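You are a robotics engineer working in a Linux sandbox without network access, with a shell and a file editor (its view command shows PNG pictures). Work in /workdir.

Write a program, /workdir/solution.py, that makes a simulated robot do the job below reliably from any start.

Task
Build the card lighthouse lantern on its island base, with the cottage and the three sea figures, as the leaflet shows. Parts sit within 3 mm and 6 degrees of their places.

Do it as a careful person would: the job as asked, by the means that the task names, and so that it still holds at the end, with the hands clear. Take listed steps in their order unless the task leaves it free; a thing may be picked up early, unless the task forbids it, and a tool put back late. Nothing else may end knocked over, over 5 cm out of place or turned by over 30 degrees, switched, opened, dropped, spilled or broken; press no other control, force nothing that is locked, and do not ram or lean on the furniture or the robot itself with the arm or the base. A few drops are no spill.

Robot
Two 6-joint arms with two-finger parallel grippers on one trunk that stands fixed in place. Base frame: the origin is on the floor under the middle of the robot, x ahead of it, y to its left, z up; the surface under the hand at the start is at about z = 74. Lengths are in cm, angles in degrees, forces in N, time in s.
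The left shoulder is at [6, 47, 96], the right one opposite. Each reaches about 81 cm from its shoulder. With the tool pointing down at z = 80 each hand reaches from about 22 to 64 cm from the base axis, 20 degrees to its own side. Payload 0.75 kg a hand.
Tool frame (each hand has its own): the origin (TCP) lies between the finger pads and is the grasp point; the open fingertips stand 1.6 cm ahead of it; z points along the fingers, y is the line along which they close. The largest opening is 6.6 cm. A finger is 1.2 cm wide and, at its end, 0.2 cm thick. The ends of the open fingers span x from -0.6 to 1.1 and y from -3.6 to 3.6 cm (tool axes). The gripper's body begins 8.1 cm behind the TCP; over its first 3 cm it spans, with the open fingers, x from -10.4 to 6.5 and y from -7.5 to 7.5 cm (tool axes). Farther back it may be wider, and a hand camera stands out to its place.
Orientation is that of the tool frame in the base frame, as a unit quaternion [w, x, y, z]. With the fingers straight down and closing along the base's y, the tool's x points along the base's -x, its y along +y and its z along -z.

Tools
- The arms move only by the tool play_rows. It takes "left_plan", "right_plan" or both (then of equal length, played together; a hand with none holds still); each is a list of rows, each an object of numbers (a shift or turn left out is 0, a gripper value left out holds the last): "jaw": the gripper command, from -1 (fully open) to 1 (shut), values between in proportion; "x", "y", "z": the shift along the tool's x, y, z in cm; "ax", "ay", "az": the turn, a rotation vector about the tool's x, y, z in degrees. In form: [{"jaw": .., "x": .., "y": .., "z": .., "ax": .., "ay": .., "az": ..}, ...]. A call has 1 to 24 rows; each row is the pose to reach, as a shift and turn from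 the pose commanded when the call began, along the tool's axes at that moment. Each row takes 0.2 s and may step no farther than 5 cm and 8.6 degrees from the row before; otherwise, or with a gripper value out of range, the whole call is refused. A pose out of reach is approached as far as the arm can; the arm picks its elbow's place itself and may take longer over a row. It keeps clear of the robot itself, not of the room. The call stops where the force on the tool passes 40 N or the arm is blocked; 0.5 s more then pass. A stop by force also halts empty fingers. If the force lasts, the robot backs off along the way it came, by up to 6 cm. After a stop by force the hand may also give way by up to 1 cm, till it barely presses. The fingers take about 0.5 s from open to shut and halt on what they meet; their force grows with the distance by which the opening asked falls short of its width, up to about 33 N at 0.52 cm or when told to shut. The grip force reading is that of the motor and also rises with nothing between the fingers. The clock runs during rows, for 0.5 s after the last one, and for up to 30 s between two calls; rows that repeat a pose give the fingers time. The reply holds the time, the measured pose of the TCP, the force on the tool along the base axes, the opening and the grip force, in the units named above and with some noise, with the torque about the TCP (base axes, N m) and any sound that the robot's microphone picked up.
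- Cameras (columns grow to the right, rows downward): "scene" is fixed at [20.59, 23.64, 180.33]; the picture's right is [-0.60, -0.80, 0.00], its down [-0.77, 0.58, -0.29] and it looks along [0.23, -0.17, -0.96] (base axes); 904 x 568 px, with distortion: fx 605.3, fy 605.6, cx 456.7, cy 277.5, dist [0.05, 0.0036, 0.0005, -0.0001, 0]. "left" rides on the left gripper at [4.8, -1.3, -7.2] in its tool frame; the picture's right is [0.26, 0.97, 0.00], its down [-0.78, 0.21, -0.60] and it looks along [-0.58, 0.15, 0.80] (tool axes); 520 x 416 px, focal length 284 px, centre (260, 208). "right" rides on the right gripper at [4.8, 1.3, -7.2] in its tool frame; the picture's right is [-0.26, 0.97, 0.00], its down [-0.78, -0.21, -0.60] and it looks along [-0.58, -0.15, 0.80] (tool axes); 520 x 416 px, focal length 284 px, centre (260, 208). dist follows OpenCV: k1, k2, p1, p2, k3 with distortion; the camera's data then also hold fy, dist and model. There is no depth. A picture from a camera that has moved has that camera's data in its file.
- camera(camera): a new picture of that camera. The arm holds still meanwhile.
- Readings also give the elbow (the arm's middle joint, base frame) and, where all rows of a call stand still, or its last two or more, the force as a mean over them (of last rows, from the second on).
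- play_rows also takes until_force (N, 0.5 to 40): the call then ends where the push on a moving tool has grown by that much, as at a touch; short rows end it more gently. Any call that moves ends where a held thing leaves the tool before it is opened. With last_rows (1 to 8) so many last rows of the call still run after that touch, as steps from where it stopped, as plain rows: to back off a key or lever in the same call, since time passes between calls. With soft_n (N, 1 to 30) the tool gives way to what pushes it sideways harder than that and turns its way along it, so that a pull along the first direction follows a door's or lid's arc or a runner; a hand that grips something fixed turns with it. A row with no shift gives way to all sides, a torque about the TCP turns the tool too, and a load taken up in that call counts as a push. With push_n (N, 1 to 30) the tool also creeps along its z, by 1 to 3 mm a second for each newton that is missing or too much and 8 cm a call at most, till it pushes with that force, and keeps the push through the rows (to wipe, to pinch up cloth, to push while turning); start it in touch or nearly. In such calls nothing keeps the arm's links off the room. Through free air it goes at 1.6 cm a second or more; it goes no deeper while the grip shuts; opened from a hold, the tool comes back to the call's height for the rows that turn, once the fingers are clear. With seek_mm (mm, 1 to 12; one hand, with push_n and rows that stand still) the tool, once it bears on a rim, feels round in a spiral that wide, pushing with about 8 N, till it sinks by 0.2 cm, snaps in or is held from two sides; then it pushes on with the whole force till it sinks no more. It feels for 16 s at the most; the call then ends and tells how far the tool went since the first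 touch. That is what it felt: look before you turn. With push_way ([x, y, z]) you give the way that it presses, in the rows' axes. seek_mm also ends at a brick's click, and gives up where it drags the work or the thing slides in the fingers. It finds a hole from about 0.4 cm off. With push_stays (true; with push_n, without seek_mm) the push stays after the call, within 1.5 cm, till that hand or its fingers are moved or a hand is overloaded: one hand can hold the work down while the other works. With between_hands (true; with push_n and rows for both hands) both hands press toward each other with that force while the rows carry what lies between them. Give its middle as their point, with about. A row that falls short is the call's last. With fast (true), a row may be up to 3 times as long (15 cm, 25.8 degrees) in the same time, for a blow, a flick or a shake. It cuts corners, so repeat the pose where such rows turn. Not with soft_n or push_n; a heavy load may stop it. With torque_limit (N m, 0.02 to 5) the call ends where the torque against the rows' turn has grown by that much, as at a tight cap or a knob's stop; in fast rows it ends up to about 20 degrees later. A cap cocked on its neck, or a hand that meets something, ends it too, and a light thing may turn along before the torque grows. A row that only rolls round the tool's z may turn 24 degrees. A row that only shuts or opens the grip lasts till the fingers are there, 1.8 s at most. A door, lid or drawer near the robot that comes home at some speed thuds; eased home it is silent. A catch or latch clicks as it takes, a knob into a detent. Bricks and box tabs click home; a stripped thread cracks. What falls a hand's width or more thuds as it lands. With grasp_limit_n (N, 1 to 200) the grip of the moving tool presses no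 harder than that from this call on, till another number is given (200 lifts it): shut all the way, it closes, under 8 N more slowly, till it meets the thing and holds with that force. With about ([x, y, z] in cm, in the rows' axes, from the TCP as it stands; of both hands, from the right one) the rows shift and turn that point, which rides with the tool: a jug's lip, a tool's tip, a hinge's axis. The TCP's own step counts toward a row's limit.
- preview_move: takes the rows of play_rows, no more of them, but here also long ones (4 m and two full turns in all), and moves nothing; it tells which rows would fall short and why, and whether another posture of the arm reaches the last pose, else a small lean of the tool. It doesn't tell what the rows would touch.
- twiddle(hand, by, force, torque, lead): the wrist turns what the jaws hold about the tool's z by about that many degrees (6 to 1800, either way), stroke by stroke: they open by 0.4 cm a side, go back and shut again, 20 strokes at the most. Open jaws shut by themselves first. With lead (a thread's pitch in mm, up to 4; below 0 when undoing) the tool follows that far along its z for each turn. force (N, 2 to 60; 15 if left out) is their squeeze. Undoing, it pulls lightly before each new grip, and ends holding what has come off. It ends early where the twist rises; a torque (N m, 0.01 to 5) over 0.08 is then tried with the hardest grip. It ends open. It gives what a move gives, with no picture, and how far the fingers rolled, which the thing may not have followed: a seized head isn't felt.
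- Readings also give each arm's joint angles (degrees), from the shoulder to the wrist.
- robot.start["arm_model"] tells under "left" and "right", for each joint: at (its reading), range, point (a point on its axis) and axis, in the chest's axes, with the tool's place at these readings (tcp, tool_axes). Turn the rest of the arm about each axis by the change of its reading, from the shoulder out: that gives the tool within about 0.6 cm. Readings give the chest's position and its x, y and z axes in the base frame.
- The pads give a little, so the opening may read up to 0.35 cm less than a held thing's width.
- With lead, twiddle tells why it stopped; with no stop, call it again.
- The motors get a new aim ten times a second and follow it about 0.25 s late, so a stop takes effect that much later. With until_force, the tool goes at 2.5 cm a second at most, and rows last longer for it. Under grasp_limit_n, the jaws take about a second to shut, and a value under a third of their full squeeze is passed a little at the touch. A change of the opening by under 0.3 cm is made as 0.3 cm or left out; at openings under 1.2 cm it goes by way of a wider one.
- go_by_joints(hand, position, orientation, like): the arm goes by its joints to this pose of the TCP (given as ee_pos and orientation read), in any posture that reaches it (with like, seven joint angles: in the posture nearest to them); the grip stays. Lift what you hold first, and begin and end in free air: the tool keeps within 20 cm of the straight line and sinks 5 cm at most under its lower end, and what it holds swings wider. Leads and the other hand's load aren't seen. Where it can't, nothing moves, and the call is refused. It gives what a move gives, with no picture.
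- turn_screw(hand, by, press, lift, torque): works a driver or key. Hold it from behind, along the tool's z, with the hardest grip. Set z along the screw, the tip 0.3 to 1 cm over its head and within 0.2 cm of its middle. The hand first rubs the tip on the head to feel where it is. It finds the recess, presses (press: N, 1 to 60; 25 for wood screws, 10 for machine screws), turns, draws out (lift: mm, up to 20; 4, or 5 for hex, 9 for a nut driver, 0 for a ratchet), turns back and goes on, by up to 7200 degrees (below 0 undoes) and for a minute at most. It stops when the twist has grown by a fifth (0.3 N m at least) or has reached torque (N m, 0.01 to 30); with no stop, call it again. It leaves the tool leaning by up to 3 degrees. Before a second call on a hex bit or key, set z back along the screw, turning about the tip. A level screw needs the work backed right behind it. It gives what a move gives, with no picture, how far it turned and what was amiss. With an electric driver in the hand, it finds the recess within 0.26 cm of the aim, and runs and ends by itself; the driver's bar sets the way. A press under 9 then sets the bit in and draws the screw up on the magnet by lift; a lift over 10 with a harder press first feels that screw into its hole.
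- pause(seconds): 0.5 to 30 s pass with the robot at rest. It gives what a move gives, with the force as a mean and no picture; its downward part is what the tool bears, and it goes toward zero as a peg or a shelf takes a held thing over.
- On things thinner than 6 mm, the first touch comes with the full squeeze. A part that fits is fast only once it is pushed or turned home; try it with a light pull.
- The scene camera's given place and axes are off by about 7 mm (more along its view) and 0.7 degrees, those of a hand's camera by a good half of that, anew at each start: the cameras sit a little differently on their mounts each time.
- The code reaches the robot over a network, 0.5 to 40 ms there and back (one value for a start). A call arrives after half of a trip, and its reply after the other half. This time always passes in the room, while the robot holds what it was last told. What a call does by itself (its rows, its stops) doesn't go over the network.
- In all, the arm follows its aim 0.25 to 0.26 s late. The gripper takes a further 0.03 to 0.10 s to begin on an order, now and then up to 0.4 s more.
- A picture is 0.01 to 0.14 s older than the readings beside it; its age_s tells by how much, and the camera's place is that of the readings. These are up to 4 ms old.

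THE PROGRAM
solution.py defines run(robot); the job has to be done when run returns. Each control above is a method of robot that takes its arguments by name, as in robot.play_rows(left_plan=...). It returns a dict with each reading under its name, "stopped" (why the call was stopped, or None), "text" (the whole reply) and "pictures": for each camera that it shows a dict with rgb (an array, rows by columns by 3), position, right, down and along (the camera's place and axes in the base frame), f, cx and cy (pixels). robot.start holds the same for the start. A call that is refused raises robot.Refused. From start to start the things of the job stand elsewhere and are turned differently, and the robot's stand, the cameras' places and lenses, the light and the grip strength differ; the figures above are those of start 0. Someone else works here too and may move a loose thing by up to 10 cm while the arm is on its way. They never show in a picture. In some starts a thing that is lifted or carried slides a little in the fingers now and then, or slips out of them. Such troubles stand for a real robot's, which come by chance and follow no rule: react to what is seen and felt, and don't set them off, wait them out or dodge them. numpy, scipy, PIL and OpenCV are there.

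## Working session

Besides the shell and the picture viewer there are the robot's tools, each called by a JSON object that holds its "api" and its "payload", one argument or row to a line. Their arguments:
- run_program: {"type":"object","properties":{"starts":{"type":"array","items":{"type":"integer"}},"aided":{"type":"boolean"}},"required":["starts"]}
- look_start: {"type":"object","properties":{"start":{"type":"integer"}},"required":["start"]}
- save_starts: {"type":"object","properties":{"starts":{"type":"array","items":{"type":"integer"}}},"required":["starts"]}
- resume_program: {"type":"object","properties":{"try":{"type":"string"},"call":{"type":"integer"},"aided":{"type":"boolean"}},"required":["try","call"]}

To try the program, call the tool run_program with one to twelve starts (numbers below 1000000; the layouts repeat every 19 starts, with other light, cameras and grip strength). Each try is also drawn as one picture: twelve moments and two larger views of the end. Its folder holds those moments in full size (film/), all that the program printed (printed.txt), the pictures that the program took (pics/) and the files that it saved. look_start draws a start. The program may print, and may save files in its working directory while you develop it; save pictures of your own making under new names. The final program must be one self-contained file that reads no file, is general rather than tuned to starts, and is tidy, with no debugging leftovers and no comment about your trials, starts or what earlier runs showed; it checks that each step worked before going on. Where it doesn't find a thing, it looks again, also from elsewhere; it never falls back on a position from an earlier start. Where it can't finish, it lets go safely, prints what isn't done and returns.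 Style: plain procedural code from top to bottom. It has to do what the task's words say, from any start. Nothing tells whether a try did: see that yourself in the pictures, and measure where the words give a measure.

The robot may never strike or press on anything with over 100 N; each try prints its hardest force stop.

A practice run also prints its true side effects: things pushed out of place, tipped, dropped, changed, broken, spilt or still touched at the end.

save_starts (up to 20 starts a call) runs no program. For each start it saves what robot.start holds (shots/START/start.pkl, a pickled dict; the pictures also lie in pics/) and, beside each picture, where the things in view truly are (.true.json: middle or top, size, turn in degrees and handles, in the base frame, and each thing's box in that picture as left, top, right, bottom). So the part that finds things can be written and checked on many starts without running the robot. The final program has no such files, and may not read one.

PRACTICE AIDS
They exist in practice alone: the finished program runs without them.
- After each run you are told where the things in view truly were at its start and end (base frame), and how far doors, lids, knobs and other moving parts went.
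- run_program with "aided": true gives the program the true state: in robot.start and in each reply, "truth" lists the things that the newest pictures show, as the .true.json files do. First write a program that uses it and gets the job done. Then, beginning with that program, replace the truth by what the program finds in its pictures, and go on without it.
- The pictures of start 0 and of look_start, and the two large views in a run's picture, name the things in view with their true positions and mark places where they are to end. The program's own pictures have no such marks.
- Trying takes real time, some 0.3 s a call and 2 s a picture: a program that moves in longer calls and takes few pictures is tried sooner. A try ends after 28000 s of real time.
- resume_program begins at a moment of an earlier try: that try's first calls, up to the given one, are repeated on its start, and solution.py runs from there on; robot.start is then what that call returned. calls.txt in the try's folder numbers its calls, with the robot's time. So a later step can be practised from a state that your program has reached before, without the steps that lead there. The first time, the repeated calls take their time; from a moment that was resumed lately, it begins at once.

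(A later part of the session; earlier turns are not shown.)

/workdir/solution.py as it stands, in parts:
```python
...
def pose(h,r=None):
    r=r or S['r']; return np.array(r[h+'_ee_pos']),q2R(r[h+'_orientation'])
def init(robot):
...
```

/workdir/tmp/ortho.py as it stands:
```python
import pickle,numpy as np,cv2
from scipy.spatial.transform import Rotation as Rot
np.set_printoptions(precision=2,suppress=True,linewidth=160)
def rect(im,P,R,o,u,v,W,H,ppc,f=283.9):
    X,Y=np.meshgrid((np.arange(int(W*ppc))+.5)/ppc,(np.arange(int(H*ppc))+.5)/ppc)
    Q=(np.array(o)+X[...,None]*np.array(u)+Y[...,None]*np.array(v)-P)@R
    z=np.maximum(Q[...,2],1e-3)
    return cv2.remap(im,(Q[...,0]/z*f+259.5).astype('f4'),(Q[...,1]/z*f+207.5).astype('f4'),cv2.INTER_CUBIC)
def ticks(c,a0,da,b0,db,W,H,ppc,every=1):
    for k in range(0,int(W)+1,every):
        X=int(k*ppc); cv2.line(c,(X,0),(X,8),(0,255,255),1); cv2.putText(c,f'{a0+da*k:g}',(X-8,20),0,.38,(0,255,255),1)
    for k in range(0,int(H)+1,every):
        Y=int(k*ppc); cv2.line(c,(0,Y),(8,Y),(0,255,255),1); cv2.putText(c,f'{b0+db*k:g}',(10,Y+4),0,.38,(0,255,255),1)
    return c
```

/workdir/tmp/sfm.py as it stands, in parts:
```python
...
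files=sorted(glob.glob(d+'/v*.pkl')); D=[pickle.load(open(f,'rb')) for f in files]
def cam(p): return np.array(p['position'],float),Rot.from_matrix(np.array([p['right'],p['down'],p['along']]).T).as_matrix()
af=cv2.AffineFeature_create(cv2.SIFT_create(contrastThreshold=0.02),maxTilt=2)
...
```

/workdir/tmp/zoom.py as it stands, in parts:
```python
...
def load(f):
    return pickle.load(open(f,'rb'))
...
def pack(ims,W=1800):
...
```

View /workdir/tmp/a.png

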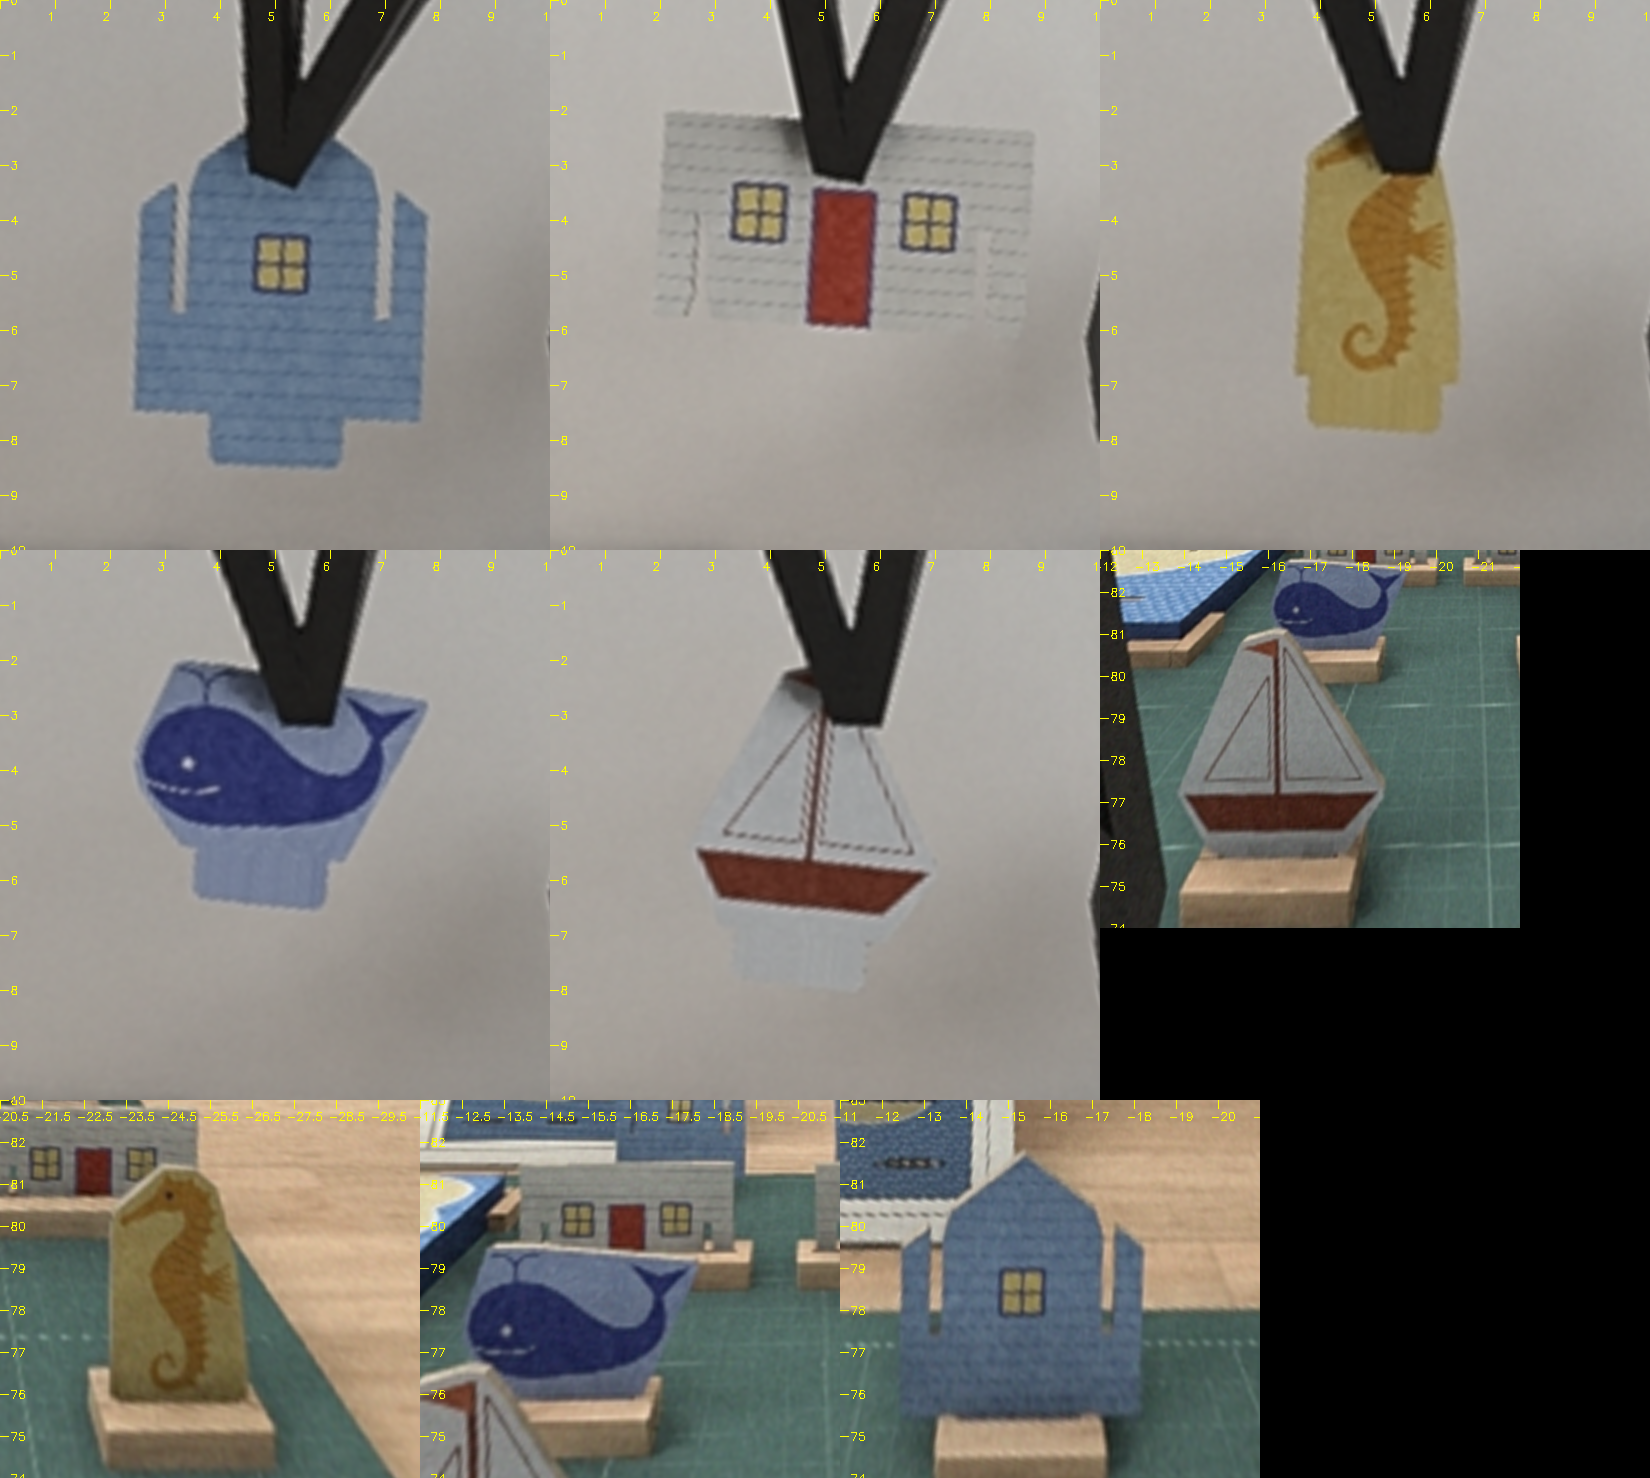

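```bash
cd /workdir && cat > dev/p0_head.py <<'E'
"""Build the card lighthouse lantern: cottage, tower and sea figures, in the leaflet's order.

Lengths are in cm, angles in degrees, and a pose is a 4 x 4 matrix.  Every part is found by fitting a
model of its shape to the pictures, and is steered to its seat by the camera of the hand that holds it.
"""
import cv2
import numpy as np
from numpy.lib.stride_tricks import sliding_window_view
from scipy.ndimage import gaussian_filter1d
from scipy.spatial.transform import Rotation

inv, norm = np.linalg.inv, np.linalg.norm
X, Y, Z = np.eye(3)


# ---------------------------------------------------------------- poses

def pose(shift=(0, 0, 0), turn=(0, 0, 0)):
    """The pose of a shift and a rotation vector."""
    T = np.eye(4)
    T[:3, :3] = cv2.Rodrigues(np.radians(np.array(turn, float)))[0]
    T[:3, 3] = shift
    return T


def apply(T, points):
    return np.asarray(points, float) @ T[:3, :3].T + T[:3, 3]


def turn_of(R):
    return np.degrees(Rotation.from_matrix(R[:3, :3]).as_rotvec())


def gap(A, B):
    """Shift and turn, along the base axes, that take pose B to pose A."""
    return np.r_[A[:3, 3] - B[:3, 3], turn_of(A[:3, :3] @ B[:3, :3].T)]


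def nudged(T, step):
    """Pose T after a shift and a turn about its own origin, both along the base axes."""
    return pose(T[:3, 3] + step[:3], step[3:]) @ pose(-T[:3, 3]) @ T


def unit(v):
    return v / (norm(v, axis=-1, keepdims=True) + 1e-12)


def angle(a, b):
    return np.degrees(np.arctan2(norm(np.cross(a, b)), np.dot(a, b)))


def swing(a, b):
    """The shortest rotation vector from direction a to direction b."""
    return unit(np.cross(a, b)) * angle(a, b)


def heading(v):
    return np.degrees(np.arctan2(v[1], v[0]))


E
cat > dev/p1_shapes.py <<'E'
# ---------------------------------------------------------------- shapes of the kit and the gripper

PAINT = dict(
    backdrop=(190, 185, 178), table=(205, 168, 132), mat=(78, 108, 96), wood=(200, 160, 125),
    paper=(235, 233, 225), sea=(115, 152, 200), foam=(225, 232, 235), sand=(215, 205, 160),
    side=(50, 70, 125), tan=(192, 175, 152), lining=(150, 130, 100), slot=(20, 22, 32), hole=(0, 0, 0),
    red=(195, 80, 66), white=(222, 220, 214), navy=(64, 66, 110), yellow=(220, 192, 62),
    orange=(215, 140, 40), gable=(112, 146, 192), wall=(205, 203, 196), pane=(205, 190, 120),
    pale=(140, 152, 205), whale=(50, 52, 135), ochre=(200, 175, 85), sail=(205, 210, 215),
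    brick=(150, 60, 48), finger=(42, 41, 39))
PAINT_NAMES = list(PAINT)
COLOURS = np.array(list(PAINT.values()), np.float32)


def triangles(corners):
    """Cut a flat polygon into triangles by clipping its ears."""
    P = np.array(corners, float)
    up = np.cross(P, np.roll(P, -1, 0)).sum(0)
    out = []
    while len(P) > 3:
        for i in range(len(P)):
            ear = P[[i - 1, i, (i + 1) % len(P)]]
            sides = np.roll(ear, -1, 0) - ear
            inside = (np.cross(sides, P[:, None] - ear) @ up > 1e-9).all(1)
            if np.cross(sides[0], sides[1]) @ up > 0 and not inside.any():
                break
        out.append(ear)
        P = np.delete(P, i, 0)
    return out + [P]


def flat(corners, paint):
    return [(t, paint) for t in triangles(corners)]


def band(low, high, paint):
    """The faces between two closed loops of equally many points."""
    return [(np.array(t, float), paint) for i in range(len(low))
            for t in ((low[i - 1], low[i], high[i]), (low[i - 1], high[i], high[i - 1]))]


def level(points, z):
    return [(x, y, z) for x, y in points]


def oblong(x0, x1, y0, y1):
    return [(x0, y0), (x1, y0), (x1, y1), (x0, y1)]


def block(x0, x1, y0, y1, z0, z1, paint, top=None):
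    low, high = level(oblong(x0, x1, y0, y1), z0), level(oblong(x0, x1, y0, y1), z1)
    return band(low, high, paint) + flat(high, top or paint)


def ring(radius, z, count=32):
    a = np.arange(count) * 2 * np.pi / count
    return np.c_[radius * np.cos(a), radius * np.sin(a), np.full(count, z)]


def lathe(profile):
    """A round body from (radius, height, paint of the stretch that ends here)."""
    return [face for (r0, z0, _), (r1, z1, paint) in zip(profile, profile[1:])
            for face in band(ring(r0, z0), ring(r1, z1), paint)]


def card(outline, paint, back, prints):
    """A 2 mm card that stands in its y-z plane; outlines are drawn as seen from the front (-x)."""
    def face(points, x):
        return [(x, -u, v) for u, v in points]
    faces = flat(face(outline, -.1), paint) + flat(face(outline, .1), back)
    faces += band(face(outline, -.1), face(outline, .1), 'tan')
    for points, ink in prints:
        for x in (-.103, .103) if back == paint else (-.103,):
            faces += flat(face(points, x), ink)
    return faces


def mirrored(half):
    return list(half) + [(-u, v) for u, v in half[::-1] if u]


def moved(faces, T):
    return [(apply(T, t), paint) for t, paint in faces]


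def mesh(faces, spacing=.1):
    """Triangles with their paints, and points along all the edges that can show in a picture."""
    faces = [(t, p) for t, p in faces if norm(np.cross(t[1] - t[0], t[2] - t[0])) > 1e-7]
    tris = np.array([t for t, _ in faces])
    paint = np.array([PAINT_NAMES.index(p) for _, p in faces])
    normals = unit(np.cross(tris[:, 1] - tris[:, 0], tris[:, 2] - tris[:, 0]))
    users = {}
    for k, corners in enumerate(np.round(tris, 4).tolist()):
        for i in range(3):
            users.setdefault(tuple(sorted((tuple(corners[i - 1]), tuple(corners[i - 2])))), []).append((k, i))
    edges, sharp, points, edge_of = [], [], [], []
    for (a, b), used in users.items():
        (k, i), (m, j) = used[0], used[-1]
        bend = abs(normals[k] @ normals[m])
        marked = len(used) != 2 or paint[k] != paint[m] or bend < .6
        if marked or bend < .9999:
            count = int(np.ceil(norm(np.subtract(b, a)) / spacing))
            points.append(a + np.outer((np.arange(count) + .5) / count, np.subtract(b, a)))
            edge_of += [len(edges)] * count
            edges.append((a, b, tris[k, i], tris[m, j]))
            sharp.append(marked)
    corners = tris.reshape(-1, 3)
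    centre = (corners.min(0) + corners.max(0)) / 2
    return dict(tris=tris, paint=paint, normals=normals, edges=np.array(edges), sharp=np.array(sharp),
                points=np.vstack(points), edge_of=np.array(edge_of), centre=centre,
                radius=norm(corners - centre, axis=1).max())


@@SHAPES@@

E
cat > dev/p2_vision.py <<'E'
# ---------------------------------------------------------------- fitting shapes to pictures

OPPONENT = np.array([[1, -1, 0], [.5, .5, -1], [.2, .2, .2]], np.float32).T
PROFILE = np.arange(-3.75, 4, .5)
WINDOW = np.exp(-.5 * (PROFILE / 2.4) ** 2) / np.exp(-.5 * (PROFILE / 2.4) ** 2).sum()
SCATTER = np.random.default_rng(0).standard_normal((1200, 6))


def body(shape, T, name=None):
    return dict(shape=shape, pose=T, name=name)


def view_of(picture):
    """A picture as an ideal pinhole view, with the camera's pose as it is read."""
    image = picture['rgb']
    centre = np.array([picture['cx'], picture['cy']]) - .5
    f = picture['f']
    if 'dist' in picture:
        given = np.array([[f, 0, centre[0]], [0, picture['fy'], centre[1]], [0, 0, 1]])
        ideal = np.array([[f, 0, centre[0]], [0, f, centre[1]], [0, 0, 1]])
        image = cv2.undistort(image, given, np.array(picture['dist'], float), None, ideal)
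    T = pose(picture['position'])
    T[:3, :3] = Rotation.from_matrix(np.array([picture[k] for k in ('right', 'down', 'along')]).T).as_matrix()
    return dict(image=image.astype(np.float32), f=f, centre=centre, pose=T, gain=np.ones(3, np.float32))


def project(view, points):
    """Pixels and depths of points."""
    P = apply(inv(view['pose']), points)
    return P[..., :2] / np.maximum(P[..., 2:], .05) * view['f'] + view['centre'], P[..., 2]


def rays_at(view, pixels):
    slopes = (pixels - view['centre']) / view['f']
    return np.concatenate([slopes, np.ones_like(slopes[..., :1])], -1) @ view['pose'][:3, :3].T


def in_frame(view, pixels, margin):
    return ((pixels > margin) & (pixels < np.array(view['image'].shape[1::-1]) - 1 - margin)).all(-1)


def sample(image, pixels):
    grid = pixels.reshape(-1, pixels.shape[-2], 2).astype(np.float32)
    found = cv2.remap(image, grid, None, cv2.INTER_LINEAR, borderMode=cv2.BORDER_REPLICATE)
    return found.reshape(pixels.shape[:-1] + image.shape[2:])


def cast(view, pixels, bodies):
    """What the bodies would show at these pixels: depth, colour, paint and the body's number."""
    rays = rays_at(view, pixels).reshape(-1, 3)
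    near, shade = np.full(len(rays), 1e-3), np.ones(len(rays), np.float32)
    paint, owner = np.zeros(len(rays), int), np.full(len(rays), -1)
    for k, b in enumerate(bodies):
        shape, R = b['shape'], b['pose'][:3, :3]
        eye, local = (view['pose'][:3, 3] - b['pose'][:3, 3]) @ R, rays @ R
        to = shape['centre'] - eye
        close = np.flatnonzero(unit(local) @ to >= np.sqrt(to @ to - shape['radius'] ** 2)
                               if norm(to) > shape['radius'] else near)
        if not len(close):
            continue
        V = shape['tris'] - eye
        dual = np.cross(V[:, [1, 2, 0]], V[:, [2, 0, 1]])
        dual = (dual / ((dual[:, 0] * V[:, 0]).sum(1) + 1e-12)[:, None, None]).astype(np.float32)
        u, v, w = (local[close].astype(np.float32) @ dual[:, i].T for i in range(3))
        hits = (u + v + w) * (np.minimum(np.minimum(u, v), w) >= 0)
        holes = shape['paint'] == PAINT_NAMES.index('hole')
        if holes.any():
            skin = np.ptp(shape['tris'][:, :, 2], axis=1) + abs(shape['tris'][:, 0, 2] - DECK) < .02
            hits[np.ix_(hits[:, holes].any(1), skin)] = 0
        face = hits.argmax(1)
        hit = hits[np.arange(len(face)), face]
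        nearer = hit > near[close]
        close, face = close[nearer], face[nearer]
        upward = shape['normals'] @ R[2] * -np.sign((shape['normals'] * V[:, 0]).sum(1))
        near[close], paint[close], owner[close] = hit[nearer], shape['paint'][face], k
        shade[close] = .72 + .28 * upward[face]
    colour = np.minimum(COLOURS[paint] * shade[:, None] * view['gain'], 250)
    size = pixels.shape[:-1]
    return (1 / near).reshape(size), colour.reshape(size + (3,)), paint.reshape(size), owner.reshape(size)


def expose(view, bodies):
    """Take the picture's brightness and colour cast from the large known surfaces in it."""
    height, width = view['image'].shape[:2]
    pixels = np.stack(np.meshgrid(np.arange(6, width, 12.), np.arange(6, height, 12.)), -1)
    view['gain'] = np.ones(3, np.float32)
    _, colour, paint, _ = cast(view, pixels, bodies)
    seen = sample(cv2.blur(view['image'], (5, 5)), pixels)
    ratio = np.log((seen + 4) / (colour + 4))
    known = np.isin(paint, [PAINT_NAMES.index(p) for p in ('table', 'mat', 'sea', 'sand', 'tan', 'red', 'white')])
    known &= (np.ptp(ratio, axis=-1) < .35) & (ratio.mean(-1) > -.8) & (seen.max(-1) < 252)
    if known.sum() > 12:
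        view['gain'] = np.exp(np.median(ratio[known], axis=0)).astype(np.float32)


def outline(view, movers, others, cell, span):
    """Points on the movers' visible edges, with the colours expected across each of them."""
    eye, points, tangents = view['pose'][:3, 3], [], []
    for b in movers:
        shape = b['shape']
        E = shape['edges'] - apply(inv(b['pose']), eye)
        plane = np.cross(E[:, 0], E[:, 1])
        shown = (shape['sharp'] | ((plane * E[:, 2]).sum(1) * (plane * E[:, 3]).sum(1) > 0))[shape['edge_of']]
        points.append(apply(b['pose'], shape['points'][shown]))
        tangents.append(unit(E[:, 1] - E[:, 0])[shape['edge_of'][shown]] @ b['pose'][:3, :3].T)
    points, tangents = np.vstack(points), np.vstack(tangents)
    pixels, depth = project(view, points)
    along = project(view, points + .01 * tangents)[0] - pixels
    normals = unit(along)[:, ::-1] * [1, -1]
    keep = np.flatnonzero(in_frame(view, pixels, 4) & (depth > 1.5) & (norm(along, axis=1) * depth > .002 * view['f']))
    slant = np.round(np.arctan2(normals[keep, 1], normals[keep, 0]) * 4 / np.pi) % 4
    lane = np.round((pixels[keep] * normals[keep] * np.sign(normals[keep] @ [1, .41])[:, None]).sum(1) / 1.5) % 3
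    cells = np.c_[pixels[keep] // cell, slant, lane] @ [1, 1e3, 1e6, 1e7]
    keep = keep[np.unique(cells, return_index=True)[1]]
    bodies = movers + others
    reach, colour, _, _ = cast(view, pixels[keep, None] + normals[keep, None] * [[-.25], [.25]], bodies)
    keep = keep[(reach.max(1) > depth[keep] - .06) & (norm(colour[:, 0] - colour[:, 1], axis=1) > 12)]
    keep = keep[np.linspace(0, len(keep) - 1, min(len(keep), 450)).astype(int)]
    reach, colour, _, owner = cast(view, pixels[keep, None] + normals[keep, None] * span[:, None], bodies)
    free = ~((owner >= len(movers)) & (reach < depth[keep, None] - .5)).any(1)
    keep = keep[free]
    return points[keep], pixels[keep], normals[keep], colour[free]


def flow(view, points, pivot):
    """How the points' pixels move with a small shift and turn about the pivot (points x 2 x 6)."""
    P = apply(inv(view['pose']), points)
    D = view['pose'][:3, :3].T
    lens = (D[None, :2] - P[:, :2, None] / P[:, 2:, None] * D[None, 2:]) * view['f'] / P[:, 2:, None]
    return np.concatenate([lens, np.radians(np.cross((points - pivot)[:, None], lens))], 2)


def tint(colours):
    """Colour coordinates that shading changes little."""
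    return np.log(colours + 12) @ (OPPONENT * np.float32([1, 1, .5]))


def search(view, movers, others, pivot, mean, spread):
    """Try many motions of the movers, drawn from a Gaussian, for the colours on both sides of their edges."""
    points, pixels, normals, colour = outline(view, movers, others, 6, np.array([-2., 2.]))
    wanted = tint(colour)
    useful = np.flatnonzero(norm(wanted[:, 0] - wanted[:, 1], axis=1) > .1)
    if len(useful) < 8:
        return mean
    useful = useful[np.linspace(0, len(useful) - 1, min(len(useful), 160)).astype(int)]
    points, normals, wanted = points[useful], normals[useful], wanted[useful]
    J = np.einsum('ni,nij->nj', normals, flow(view, points, pivot))
    seen = tint(cv2.GaussianBlur(view['image'], (0, 0), 1))
    start, prior, best = mean, inv(spread), mean
    for _ in range(5):
        width = np.clip(.5 * np.sqrt(np.median(((J @ spread) * J).sum(1))), 2, 6)
        tries = np.vstack([best, mean + SCATTER @ np.linalg.cholesky(spread).T])
        turns = Rotation.from_rotvec(np.radians(tries[:, 3:])).as_matrix()
        at = project(view, (points - pivot) @ turns.transpose(0, 2, 1) + pivot + tries[:, None, :3])[0]
        left, right = sample(seen, at - width * normals), sample(seen, at + width * normals)
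        miss = [((side - wanted[:, i]) ** 2).sum(-1) for i, side in enumerate((left, right))]
        jump = wanted[:, 1] - wanted[:, 0]
        contrast = np.clip(((right - left) * jump).sum(-1) / (jump ** 2).sum(-1), 0, 1)
        score = (contrast * (np.exp(-miss[0] / .05) + np.exp(-miss[1] / .05))).mean(1) / 2
        score -= .002 * (((tries - start) @ prior) * (tries - start)).sum(1)
        elite = tries[np.argsort(-score)[:25]]
        best, mean, spread = elite[0], elite[:12].mean(0), .8 * np.cov(elite.T) + .08 * spread
    return best


def match(view, pixels, normals, colour, reach):
    """How well the picture agrees with the expected colours, for shifts across each edge."""
    shifts = np.arange(-reach, reach + .1, .5)
    across = np.arange(PROFILE[0] - reach, PROFILE[-1] + reach + .1, .5)
    line = pixels[:, None] + normals[:, None] * across[:, None]
    sideways = normals[:, None, ::-1] * [1, -1]
    seen = sum(sample(view['image'], line + k * sideways) for k in (-1.2, 0, 1.2)) / 3
    seen = sliding_window_view(seen, len(PROFILE), axis=1).swapaxes(2, 3)
    wanted = gaussian_filter1d(colour, 1.7, axis=1, mode='nearest')[:, None]
    (seen_mean, seen), (wanted_mean, wanted) = [
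        (WINDOW @ c, (c - (WINDOW @ c)[:, :, None]) @ OPPONENT / ((WINDOW @ c).mean(-1) + 15)[..., None, None])
        for c in (seen, wanted)]
    seen_size, wanted_size = np.sqrt((seen ** 2).sum(-1) @ WINDOW), np.sqrt((wanted ** 2).sum(-1) @ WINDOW)
    likeness = np.maximum((seen * wanted).sum(-1) @ WINDOW / (seen_size * wanted_size + 1e-6), 0)
    strength = np.minimum(seen_size / wanted_size, 1.6 * wanted_size / (seen_size + 1e-6))
    same = np.exp(-((tint(seen_mean) - tint(wanted_mean)) ** 2).sum(-1) / .08)
    grade = likeness ** 3 * np.minimum(1.5 * strength, 1) * same
    return shifts, likeness ** 3 * seen_size, grade, np.minimum(wanted_size[:, 0] / .12, 1)


def edge_offsets(view, movers, others, reach, cell):
    """For points on the movers' edges: how far off the edge lies in the picture, and how sure that is."""
    points, pixels, normals, colour = outline(view, movers, others, cell, PROFILE)
    if len(points) < 4:
        return points[:0], normals[:0], np.zeros(0), np.zeros(0), np.zeros(0)
    shifts, height, grade, worth = match(view, pixels, normals, colour, reach)
    peak = (height[:, 1:-1] >= height[:, :-2]) & (height[:, 1:-1] > height[:, 2:])
    rated = peak * grade[:, 1:-1]
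    k, rows = (rated * np.exp(-.5 * (shifts[1:-1] / reach) ** 2)).argmax(1), np.arange(len(points))
    a, b, c = height[rows, k], height[rows, k + 1], height[rows, k + 2]
    offsets = shifts[k + 1] + .25 * np.clip((c - a) / (2 * b - a - c + 1e-9), -1, 1)
    return points, normals, offsets, rated[rows, k], worth


def fit(view, movers, others, pivot, spread, coarse=True):
    """The rigid motion of the movers that fits them to the picture, given its expected covariance.

    Returns the motion as a pose and as shift and turn about the pivot, its covariance, the share of
    the expected edges that was found, and their number.
    """
    def shifted(step):
        M = pose(pivot + step[:3], step[3:]) @ pose(-pivot)
        return M, [dict(b, pose=M @ b['pose']) for b in movers]

    step, prior = np.zeros(6), inv(spread)
    if coarse:
        step = search(view, movers, others, pivot, step, spread)
    information, share, count = prior, 0., 0
    cell = np.clip(movers[0]['shape']['radius'] * view['f'] / norm(pivot - view['pose'][:3, 3]) / 12, 2.5, 6)
    for reach, slack in ((7, 3), (4, 1.5), (2.5, .8), (2, .7))[0 if coarse else 1:]:
        points, normals, offsets, grade, worth = edge_offsets(view, shifted(step)[1], others, reach, cell)
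        if len(points) < 4:
            break
        J = np.einsum('ni,nij->nj', normals, flow(view, points, pivot + step[:3]))
        change = np.zeros(6)
        for scale in np.geomspace(reach, slack, 6):
            weight = grade * worth / (1 + ((offsets - J @ change) / scale) ** 2) ** 2
            information = J.T @ (J * weight[:, None]) + prior
            change = np.linalg.solve(information, J.T @ (weight * offsets) - prior @ step)
        step = np.r_[step[:3] + change[:3], turn_of(pose(turn=change[3:]) @ pose(turn=step[3:]))]
        found = (grade > .3) & (abs(offsets - J @ change) < 1.2)
        share, count = worth @ found / worth.sum(), int(found.sum())
    return dict(motion=shifted(step)[0], step=step, spread=inv(information), share=share, count=count)


def spread_of(shift, turn):
    return np.diag(np.r_[np.broadcast_to(shift, 3), np.broadcast_to(turn, 3)] ** 2.)


E
cat > dev/p1b_dims.py <<'E'
TABLE, MAT = 74., 74.9
DECK = 1.2
ISLAND = (6.7, 12.)
MAT_EDGES = (-21., 12., -33., 33.)
SPIGOT = (2.1, 6.15)
GABLE_SLOTS = ((2.4, -2.43), (2.4, -7.93))
FIGURE_SLOTS = dict(whale=(-4.65, 7.57), seahorse=(-4.65, 0.), boat=(-4.65, -7.57))
COAST = ()
DRUMS = (3., 2.8, 2.6, 2.4, 2.2)
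DRUM = dict(h=2.8, top=3.2, taper=.2, wall=.33, bevel=.1)
SLOT = dict(w=.225, l=1.43, w2=.125, l2=1.33, d1=.03, d2=.13)
TAB = [(-1.6, 1), (-1.3, 1), (-1.3, .1), (-1.22, 0), (1.22, 0), (1.3, .1), (1.3, 1), (1.6, 1)]
GALLERY = [(1.65, .5, ''), (1.7, 0, 'navy'), (2.5, 0, 'navy'), (2.8, .6, 'navy'), (2.8, .9, 'navy'), (1.66, .9, 'navy'),
           (1.62, 1.3, 'navy'), (1.27, 1.3, 'navy'), (1.23, .9, 'navy'), (0, .9, 'navy')]
RAIL = [(2.6, 1.8, ''), (2.8, 1.8, 'white'), (2.8, 2, 'white'), (2.6, 2, 'white'), (2.6, 1.8, 'white')]
LIGHT = [(0, 0, ''), (1.12, 0, 'yellow'), (1.2, .1, 'yellow'), (1.2, 1.9, 'yellow'), (.2, 1.9, 'yellow'),
         (.35, 2.3, 'orange'), (.27, 2.7, 'orange'), (0, 3.1, 'orange')]
GLAZING = dict(inner=1.7, low=.6, high=3.5, bar=.12)
DOME = [(0, 0, ''), (1.55, 0, 'red'), (1.65, .1, 'red'), (1.65, .4, 'red'), (2.3, .4, 'red'), (2.3, 1.1, 'red'),
        (.3, 2.9, 'red'), (.28, 3.2, 'red'), (.42, 3.45, 'red'), (.28, 3.8, 'red'), (0, 3.8, 'red')]
ROOF = dict(half=3.18, rise=2.5, tx=.12, tz=.16, ridge=2.76, chimney=.8)
GABLE = [(1.22, 0), (1.3, .1), (1.3, 1), (2.8, 1), (2.8, 5), (2.2, 5.47), (2.13, 5.35), (2.13, 2.95), (1.87, 2.95),
         (1.87, 5.4), (1.55, 5.98), (0, 7.2)]
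WALL = [(2.52, 0), (2.63, .4), (2.63, 2), (2.89, 2), (2.89, .4), (3., 0), (3.6, 0), (3.6, 4)]
WHALE = [(2.98, 4.24), (-2., 4.6), (-2.63, 2.77), (-2.5, 2.1)]
SEAHORSE = [(1.4, 4.2), (.9, 5.85), (.35, 6.35), (-.45, 6.4), (-1.6, 5.3)]
BOAT = [(2.5, 2.56), (.4, 6.3), (.1, 6.4), (-.76, 6.06), (-2.27, 2.43)]
HOLDER = dict(w=.7, l=1.85, long=4.15, h=.9)
LEAFLET = dict(x=14.5, y0=-17.5, y1=17.5, dx=14., z0=-.7, z1=25.)
FINGER = [[(.9, 0, 1.6), (.9, .2, 1.6), (-.3, .2, 1.6), (-.3, 0, 1.6)],
          [(2.8, .4, -4.5), (2.8, 2.5, -4.5), (-2.8, 2.5, -4.5), (-2.8, .4, -4.5)],
          [(2.8, .5, -6.), (2.8, 2.6, -6.), (-2.8, 2.6, -6.), (-2.8, .5, -6.)],
          [(2., .5, -7.3), (2., 2.6, -7.3), (-2., 2.6, -7.3), (-2., .5, -7.3)]]
@@SPLIT@@

def slot_faces(T):
    loops = [level(oblong(-w, w, -h, h), z) for w, h, z in (
        (SLOT['w'], SLOT['l'], DECK + .009), (SLOT['w'], SLOT['l'], DECK - SLOT['d1']),
        (SLOT['w2'], SLOT['l2'], DECK - SLOT['d2']), (SLOT['w2'], SLOT['l2'], .1))]
    faces = flat(loops[0], 'hole') + flat(loops[3], 'slot')
    for k, paint in enumerate(('slot', 'tan', 'slot')):
        faces += band(loops[k], loops[k + 1], paint)
    return moved(faces, T)


def spigot_profile(radius, z):
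    return [(radius, z, 'tan'), (radius, z + DRUM['top'] - DRUM['h'] - DRUM['bevel'], 'tan'),
            (radius - DRUM['bevel'], z + DRUM['top'] - DRUM['h'], 'tan'), (0, z + DRUM['top'] - DRUM['h'], 'tan')]


def island_faces():
    a, b = ISLAND
    faces = block(-a, a, -b, b, 0, DECK, 'side', 'sea')
    if len(COAST):
        coast = np.array(COAST)
        inward = unit(np.roll(coast, -1, 0) - np.roll(coast, 1, 0))[:, ::-1] * [-1, 1]
        beach = coast + .13 * inward
        beach[[0, -1], 0] = a
        faces += flat(level(coast, DECK + .003), 'foam') + flat(level(beach, DECK + .006), 'sand')
    faces += moved(lathe(spigot_profile(DRUMS[0] - DRUM['wall'], DECK)), pose(SPIGOT + (0,)))
    for spot in GABLE_SLOTS:
        faces += slot_faces(pose(spot + (0,), 90 * Z))
    for spot in FIGURE_SLOTS.values():
        faces += slot_faces(pose(spot + (0,)))
    for sx in (-1, 1):
        for sy in (-1, 1):
            corner = [(sx * (a + u), sy * (b + v)) for u, v in
                      ((.05, .05), (-2.2, .05), (-2.2, .85), (.85, .85), (.85, -2.2), (.05, -2.2))]
            faces += band(level(corner, 0), level(corner, .8), 'wood') + flat(level(corner, .8), 'wood')
    return faces


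def drum_faces(radius, paint):
    top = radius - DRUM['taper']
    return lathe([(0, 2.4, ''), (radius - .3, 0, 'lining'), (radius, 0, 'lining'), (top, DRUM['h'], paint),
                  (top - DRUM['wall'], DRUM['h'], paint)] + spigot_profile(top - DRUM['wall'], DRUM['h'])[1:])


def glazing_faces(bars):
    inner, faces = GLAZING['inner'], []
    for z0, z1 in ((0, GLAZING['low']), (GLAZING['high'], 4)):
        faces += lathe([(r, z, 'navy') for r, z in ((inner, z0), (2, z0), (2, z1), (inner, z1), (inner, z0))])
    for k in range(bars):
        faces += moved(block(inner, 1.98, -GLAZING['bar'], GLAZING['bar'], GLAZING['low'], GLAZING['high'], 'navy'),
                       pose(turn=45 * k * Z))
    return faces


def roof_faces():
    w, c = ROOF['half'], ROOF['chimney']
    section = mirrored([(w, 0), (w + ROOF['tx'], ROOF['tz']), (0, ROOF['ridge'])]) + [(0, ROOF['rise'])]
    ends = [[(u, y, v) for u, v in section] for y in (-4.2, 4.2)]
    return band(*ends, 'navy') + flat(ends[0], 'navy') + flat(ends[1], 'navy') + block(-c, c, -c, c, 1.95 + .05, 5, 'red')


def finger_faces(side):
    loops = [np.array(loop) * [1, side, 1] for loop in FINGER]
    return flat(loops[0], 'finger') + [f for a, b in zip(loops, loops[1:]) for f in band(a, b, 'finger')]


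def leaflet_faces():
    x0, x1, y0, y1 = LEAFLET['x'], LEAFLET['x'] + LEAFLET['dx'], LEAFLET['y0'], LEAFLET['y1']
    z0, z1 = LEAFLET['z0'], LEAFLET['z1']
    return flat([(x0, y0, z0), (x0, y1, z0), (x1, y1, z1), (x1, y0, z1)], 'paper')


FACES = dict(
    table=lambda: flat(level(oblong(24, 110, -70, 90), TABLE), 'table'),
    mat=lambda: block(*MAT_EDGES, TABLE - MAT, 0, 'wood', 'mat'),
    island=island_faces,
    leaflet=leaflet_faces,
    drum1=lambda: drum_faces(DRUMS[0], 'red'),
    drum2=lambda: drum_faces(DRUMS[1], 'white'),
    drum3=lambda: drum_faces(DRUMS[2], 'red'),
    drum4=lambda: drum_faces(DRUMS[3], 'white'),
    drum5=lambda: drum_faces(DRUMS[4], 'red'),
    gallery=lambda: lathe(GALLERY) + lathe(RAIL),
    light=lambda: lathe(LIGHT),
    glazing=lambda: glazing_faces(0),
    dome=lambda: lathe(DOME),
    roof=roof_faces,
    gable=lambda: card(mirrored(GABLE), 'gable', 'gable', [(oblong(-.5, .5, 3.43, 4.43), 'pane')]),
    wall=lambda: card(mirrored(WALL), 'wall', 'wall', [(oblong(-.6, .6, .01, 2.65), 'brick')]),
    whale=lambda: card(TAB + WHALE, 'pale', 'lining', [([(-2.45, 2.6), (-2., 1.9), (-.8, 1.55), (1., 1.65), (1.9, 2.2), (2.2, 3.4), (1.6, 2.75), (.8, 2.7), (-.5, 3.7), (-1.3, 3.85), (-2.1, 3.5)], 'whale')]),
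    seahorse=lambda: card(TAB + SEAHORSE, 'ochre', 'lining', []),
    boat=lambda: card(TAB + BOAT, 'sail', 'lining', [([(-2.15, 2.45), (-1.65, 1.55), (1.6, 1.55), (2.35, 2.45)], 'brick')]),
    holder=lambda: block(-HOLDER['w'], HOLDER['w'], -HOLDER['l'], HOLDER['l'], 0, HOLDER['h'], 'wood'),
    long_holder=lambda: block(-HOLDER['w'], HOLDER['w'], -HOLDER['long'], HOLDER['long'], 0, HOLDER['h'], 'wood'),
    finger_a=lambda: finger_faces(1),
    finger_b=lambda: finger_faces(-1))
SHAPES = {name: mesh(make(), dict(table=2., mat=.4, leaflet=.4).get(name, .1)) for name, make in FACES.items()}
E
cat > dev/core.py <<'E'
# dev loader: exec the vision parts into this namespace
import os,sys,pickle,json,time,glob
_d=os.path.dirname(os.path.abspath(__file__))+'/'
def _rd(n): return open(_d+n).read()
def source(parts=('p2_vision.py',)):
    return _rd('p0_head.py')+_rd('p1_shapes.py').replace('@@SHAPES@@',_rd('p1b_dims.py').replace('@@SPLIT@@',''))+''.join(_rd(p) for p in parts)
exec(source())
np.set_printoptions(precision=2,suppress=True,linewidth=170)
sys.path.insert(0,'/workdir/tmp')
from zoom import pack,load
def tool_of(r,h):
    q=r[h+'_orientation']; T=pose(r[h+'_ee_pos']); T[:3,:3]=Rotation.from_quat([*q[1:],q[0]]).as_matrix(); return T
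def overlay(view,movers,others,s=1.,box=None,reach=2.5):
    im=cv2.resize(view['image'][:,:,::-1].astype('u1'),None,fx=s,fy=s,interpolation=cv2.INTER_CUBIC)
    pts,n,off,g,w=edge_offsets(view,movers,others,reach,3)
    for p,o,gg in zip(project(view,pts)[0],off,g):
        col=(0,255,0) if gg>.3 and abs(o)<1.2 else (0,0,255)
        cv2.circle(im,tuple(int(v) for v in ((p+.5)*s-.5)*16),int(16*(.6+s/8)),col,-1,cv2.LINE_AA,4)
    if box is not None:
        if box is True:
            px=project(view,pts)[0]; box=(*(px.min(0)-12),*(px.max(0)+12)) if len(px) else (0,0,50,50)
        x0,y0,x1,y1=[max(0,int(v*s)) for v in box]; im=im[y0:y1,x0:x1]
    return np.ascontiguousarray(im[::-1,::-1]) if view['image'].shape[1]==520 else im
def render(view,bodies):
    h,w=view['image'].shape[:2]; out=[]
    for y in range(0,h,16):
        out.append(cast(view,np.stack(np.meshgrid(np.arange(w)*1.,np.arange(y,min(h,y+16))*1.),-1),bodies)[1])
    im=np.vstack(out)[:,:,::-1].astype('u1'); return np.ascontiguousarray(im[::-1,::-1]) if w==520 else im
E
cat > tmp/coast.py <<'E'
import sys; sys.path.insert(0,'dev'); from core import *
from ortho import rect
d='runs/004_start0/'; X_=np.load(d+'pts.npy'); B=pickle.load(open(d+'ba.pk','rb'))
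m=np.array([52.44,-1,76.87]); n=unit(np.array([-.0094,.008,1])); u=unit(np.cross(n,[-1,0,0])); v=np.cross(u,n)
o=m+u*(m[1]-16)+v*(m[0]-64)
ims=[]
for k in (0,1,22,21,23):
    f=d+f'v{k:02d}.pkl'; ims.append(rect(load(f)['pic']['rgb'],*B[f],o,u,v,28,19,32).astype(float))
I=np.array(ims); ok=I.max(-1)>110
b=(I[...,2]-I[...,0])/(I.sum(-1)+1); w=ok*np.array([3,3,1,.5,1])[:,None,None]
sand=(((b*w).sum(0)/(w.sum(0)+1e-6))<.055).astype('u1'); sand[:int((64-58.4)*32)]=0; sand[int((64-48.5)*32):]=0; sand[:,:int(.95*32)]=0; sand[:,int(24.3*32):]=0
sand=cv2.morphologyEx(sand,cv2.MORPH_OPEN,np.ones((9,9)))
c=max(cv2.findContours(sand,cv2.RETR_EXTERNAL,cv2.CHAIN_APPROX_NONE)[0],key=len)
c=cv2.approxPolyDP(c,1.2,True)[:,0]+.5
P=np.c_[(64-c[:,1]/32-51.9)*1.02,(16-c[:,0]/32-3.38)*1.02]
print([tuple(map(float,p)) for p in P.round(2)])
E
python3 tmp/coast.py
```

```text
[(3.02, 11.49), (2.54, 11.49), (2.09, 11.36), (1.81, 11.36), (1.58, 11.23), (1.36, 10.98), (1.17, 10.94), (1.04, 10.82), (0.91, 10.78), (0.37, 10.82), (0.28, 10.75), (-0.07, 10.75), (-0.17, 10.66), (-0.39, 10.66), (-0.71, 10.4), (-1.13, 9.86), (-1.44, 9.19), (-1.6, 8.55), (-1.6, 7.85), (-1.7, 7.76), (-1.79, 7.37), (-1.83, 6.0), (-2.21, 4.82), (-2.53, 2.59), (-2.53, 1.19), (-2.24, -1.61), (-2.24, -2.63), (-2.34, -3.43), (-2.37, -4.96), (-2.24, -6.4), (-2.02, -7.32), (-1.51, -8.44), (-1.19, -8.72), (-1.13, -8.88), (-0.9, -9.14), (-0.71, -9.58), (-0.01, -10.7), (0.47, -11.15), (1.01, -11.37), (1.78, -11.3), (2.19, -11.11), (2.67, -10.76), (2.83, -10.76), (3.4, -11.15), (3.82, -11.34), (4.74, -11.34), (5.15, -11.15), (5.57, -10.73), (6.01, -10.13), (6.14, -9.77), (6.33, -9.58), (6.43, -9.33), (6.62, -9.26), (6.62, 10.18), (6.33, 10.27), (5.7, 10.63), (4.48, 10.72), (4.04, 11.1), (3.37, 11.42)]
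```

```bash
cd /workdir && python3 - <<'E'
s=open('dev/p1b_dims.py').read()
s=s.replace("COAST = ()","""COAST = [(6.7, 10.1), (5.7, 10.63), (4.55, 10.72), (4.04, 11.1), (3.37, 11.42), (2.7, 11.5), (1.8, 11.33), (1., 10.82), (.3, 10.78), (-.39, 10.64), (-1.1, 9.9), (-1.5, 9.), (-1.75, 7.4), (-1.85, 6.), (-2.21, 4.8), (-2.5, 2.7), (-2.52, 1.2), (-2.24, -1.6), (-2.37, -4.9), (-2.24, -6.4), (-2.0, -7.32), (-1.5, -8.4), (-.8, -9.4), (0., -10.7), (.47, -11.15), (1.05, -11.37), (1.8, -11.3), (2.75, -10.74), (3.4, -11.15), (3.9, -11.35), (4.7, -11.34), (5.2, -11.12), (6., -10.15), (6.7, -9.)]""")
open('dev/p1b_dims.py','w').write(s)
E
cat > tmp/t1.py <<'E'
import sys; sys.path.insert(0,'dev'); from core import *
def fingers(r,h,T=None):
    T=tool_of(r,h) if T is None else T; o=r[h+'_opening']/2
    return [body(SHAPES['finger_a'],T@pose(o*Y)),body(SHAPES['finger_b'],T@pose(-o*Y))]
d='runs/004_start0/'; K=pose((52,3.5,MAT)); ims=[]; out={}
kit=[body(SHAPES['island'],K)]; rest=[body(SHAPES['mat'],K),body(SHAPES['leaflet'],K),body(SHAPES['table'],pose())]
for k in (0,1,2,3,4,5,6,7,8,12,18,19,21,22,23,24,25,35,36,41):
    x=load(d+f'v{k:02d}.pkl'); v=view_of(x['pic']); h=x['cam']; t=time.time()
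    F=fingers(x['r'],h); expose(v,kit+rest+F); T0=v['pose'].copy()
    for it in range(2):
        f=fit(v,kit,rest+F,tool_of(x['r'],h)[:3,3],spread_of(.6/(1+2*it),2/(1+2*it)))
        M=inv(f['motion']); v['pose']=M@v['pose']; F=[dict(b,pose=M@b['pose']) for b in F]
    print(k,gap(v['pose'],T0),round(f['share'],2),f['count'],v['gain'],round(time.time()-t,2)); out[k]=v['pose']
    if k in(0,3,5,6,12,19,21,22,25,41): ims.append(overlay(v,kit+rest[:2]+F,rest[2:],.85))
    if k in(0,41): ims.append(cv2.resize(render(v,kit+rest+F),None,fx=.85,fy=.85))
cv2.imwrite('tmp/a.png',pack(ims,1800)); pickle.dump(out,open('tmp/poses4.pk','wb'))
E
python3 tmp/t1.py
```

```text
0 [ 0.27 -0.04 -1.14 -1.13 -0.15  0.57] 0.84 374 [1.08 1.04 1.06] 0.7
1 [ 0.21  0.29 -0.83 -1.6  -0.18  0.24] 0.75 315 [0.97 0.95 0.99] 0.67
2 [ 0.53  0.22 -0.75 -1.86 -0.27 -0.15] 0.62 265 [1.06 1.06 1.08] 0.77
3 [ 0.49  0.45 -0.7  -1.82  0.24  0.23] 0.74 322 [0.95 0.93 0.96] 0.73
4 [ 0.74 -0.33 -0.69 -1.79 -0.24  0.05] 0.72 211 [0.94 0.89 0.93] 0.55
5 [ 0.74 -0.17 -0.54 -2.27  0.84 -0.32] 0.57 247 [0.73 0.7  0.69] 0.62
6 [ 0.03  0.82 -0.48 -0.18  1.99  1.42] 0.82 340 [0.95 0.92 0.91] 0.67
7 [ 0.04  0.76 -0.13 -0.67  2.36  1.35] 0.76 269 [1.   0.98 1.01] 0.61
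8 [ 0.11  0.41 -0.91 -1.3   0.31  0.41] 0.82 317 [0.99 0.93 0.98] 0.66
12 [-0.27  0.83  0.04 -0.18  1.25  1.26] 0.66 256 [1.06 1.01 1.06] 0.65
18 [ 0.55  0.38 -0.7  -1.76  0.74  0.36] 0.8 356 [1.01 0.98 1.02] 0.71
19 [ 0.52  0.23 -0.77 -1.52  0.73  0.67] 0.79 346 [1.08 1.06 1.1 ] 0.77
21 [ 0.39  0.51 -1.16  0.34  0.94  1.12] 0.87 227 [1.16 1.17 1.22] 0.62
22 [ 0.57  1.17 -1.3  -0.85  0.7   0.6 ] 0.78 339 [1.01 0.99 0.99] 0.72
23 [ 0.22  0.86 -1.11 -0.14 -0.62  1.07] 0.7 257 [0.97 0.98 0.99] 0.78
24 [ 0.58  0.63 -0.92 -0.31 -0.38  0.48] 0.61 156 [0.85 0.86 0.87] 0.68
25 [ 0.33 -0.17 -0.45 -0.11  1.13  0.44] 0.86 349 [0.9  0.89 0.9 ] 0.81
35 [ 0.73  0.63 -0.75  0.35  1.54  1.2 ] 0.71 314 [1.03 1.01 1.04] 0.82
36 [ 0.66  0.38 -1.   -0.    1.33  0.84] 0.77 341 [0.95 0.92 0.95] 0.8
41 [ 0.77  0.49 -0.79 -0.34  1.92  0.75] 0.68 202 [1.15 1.1  1.13] 0.65
```

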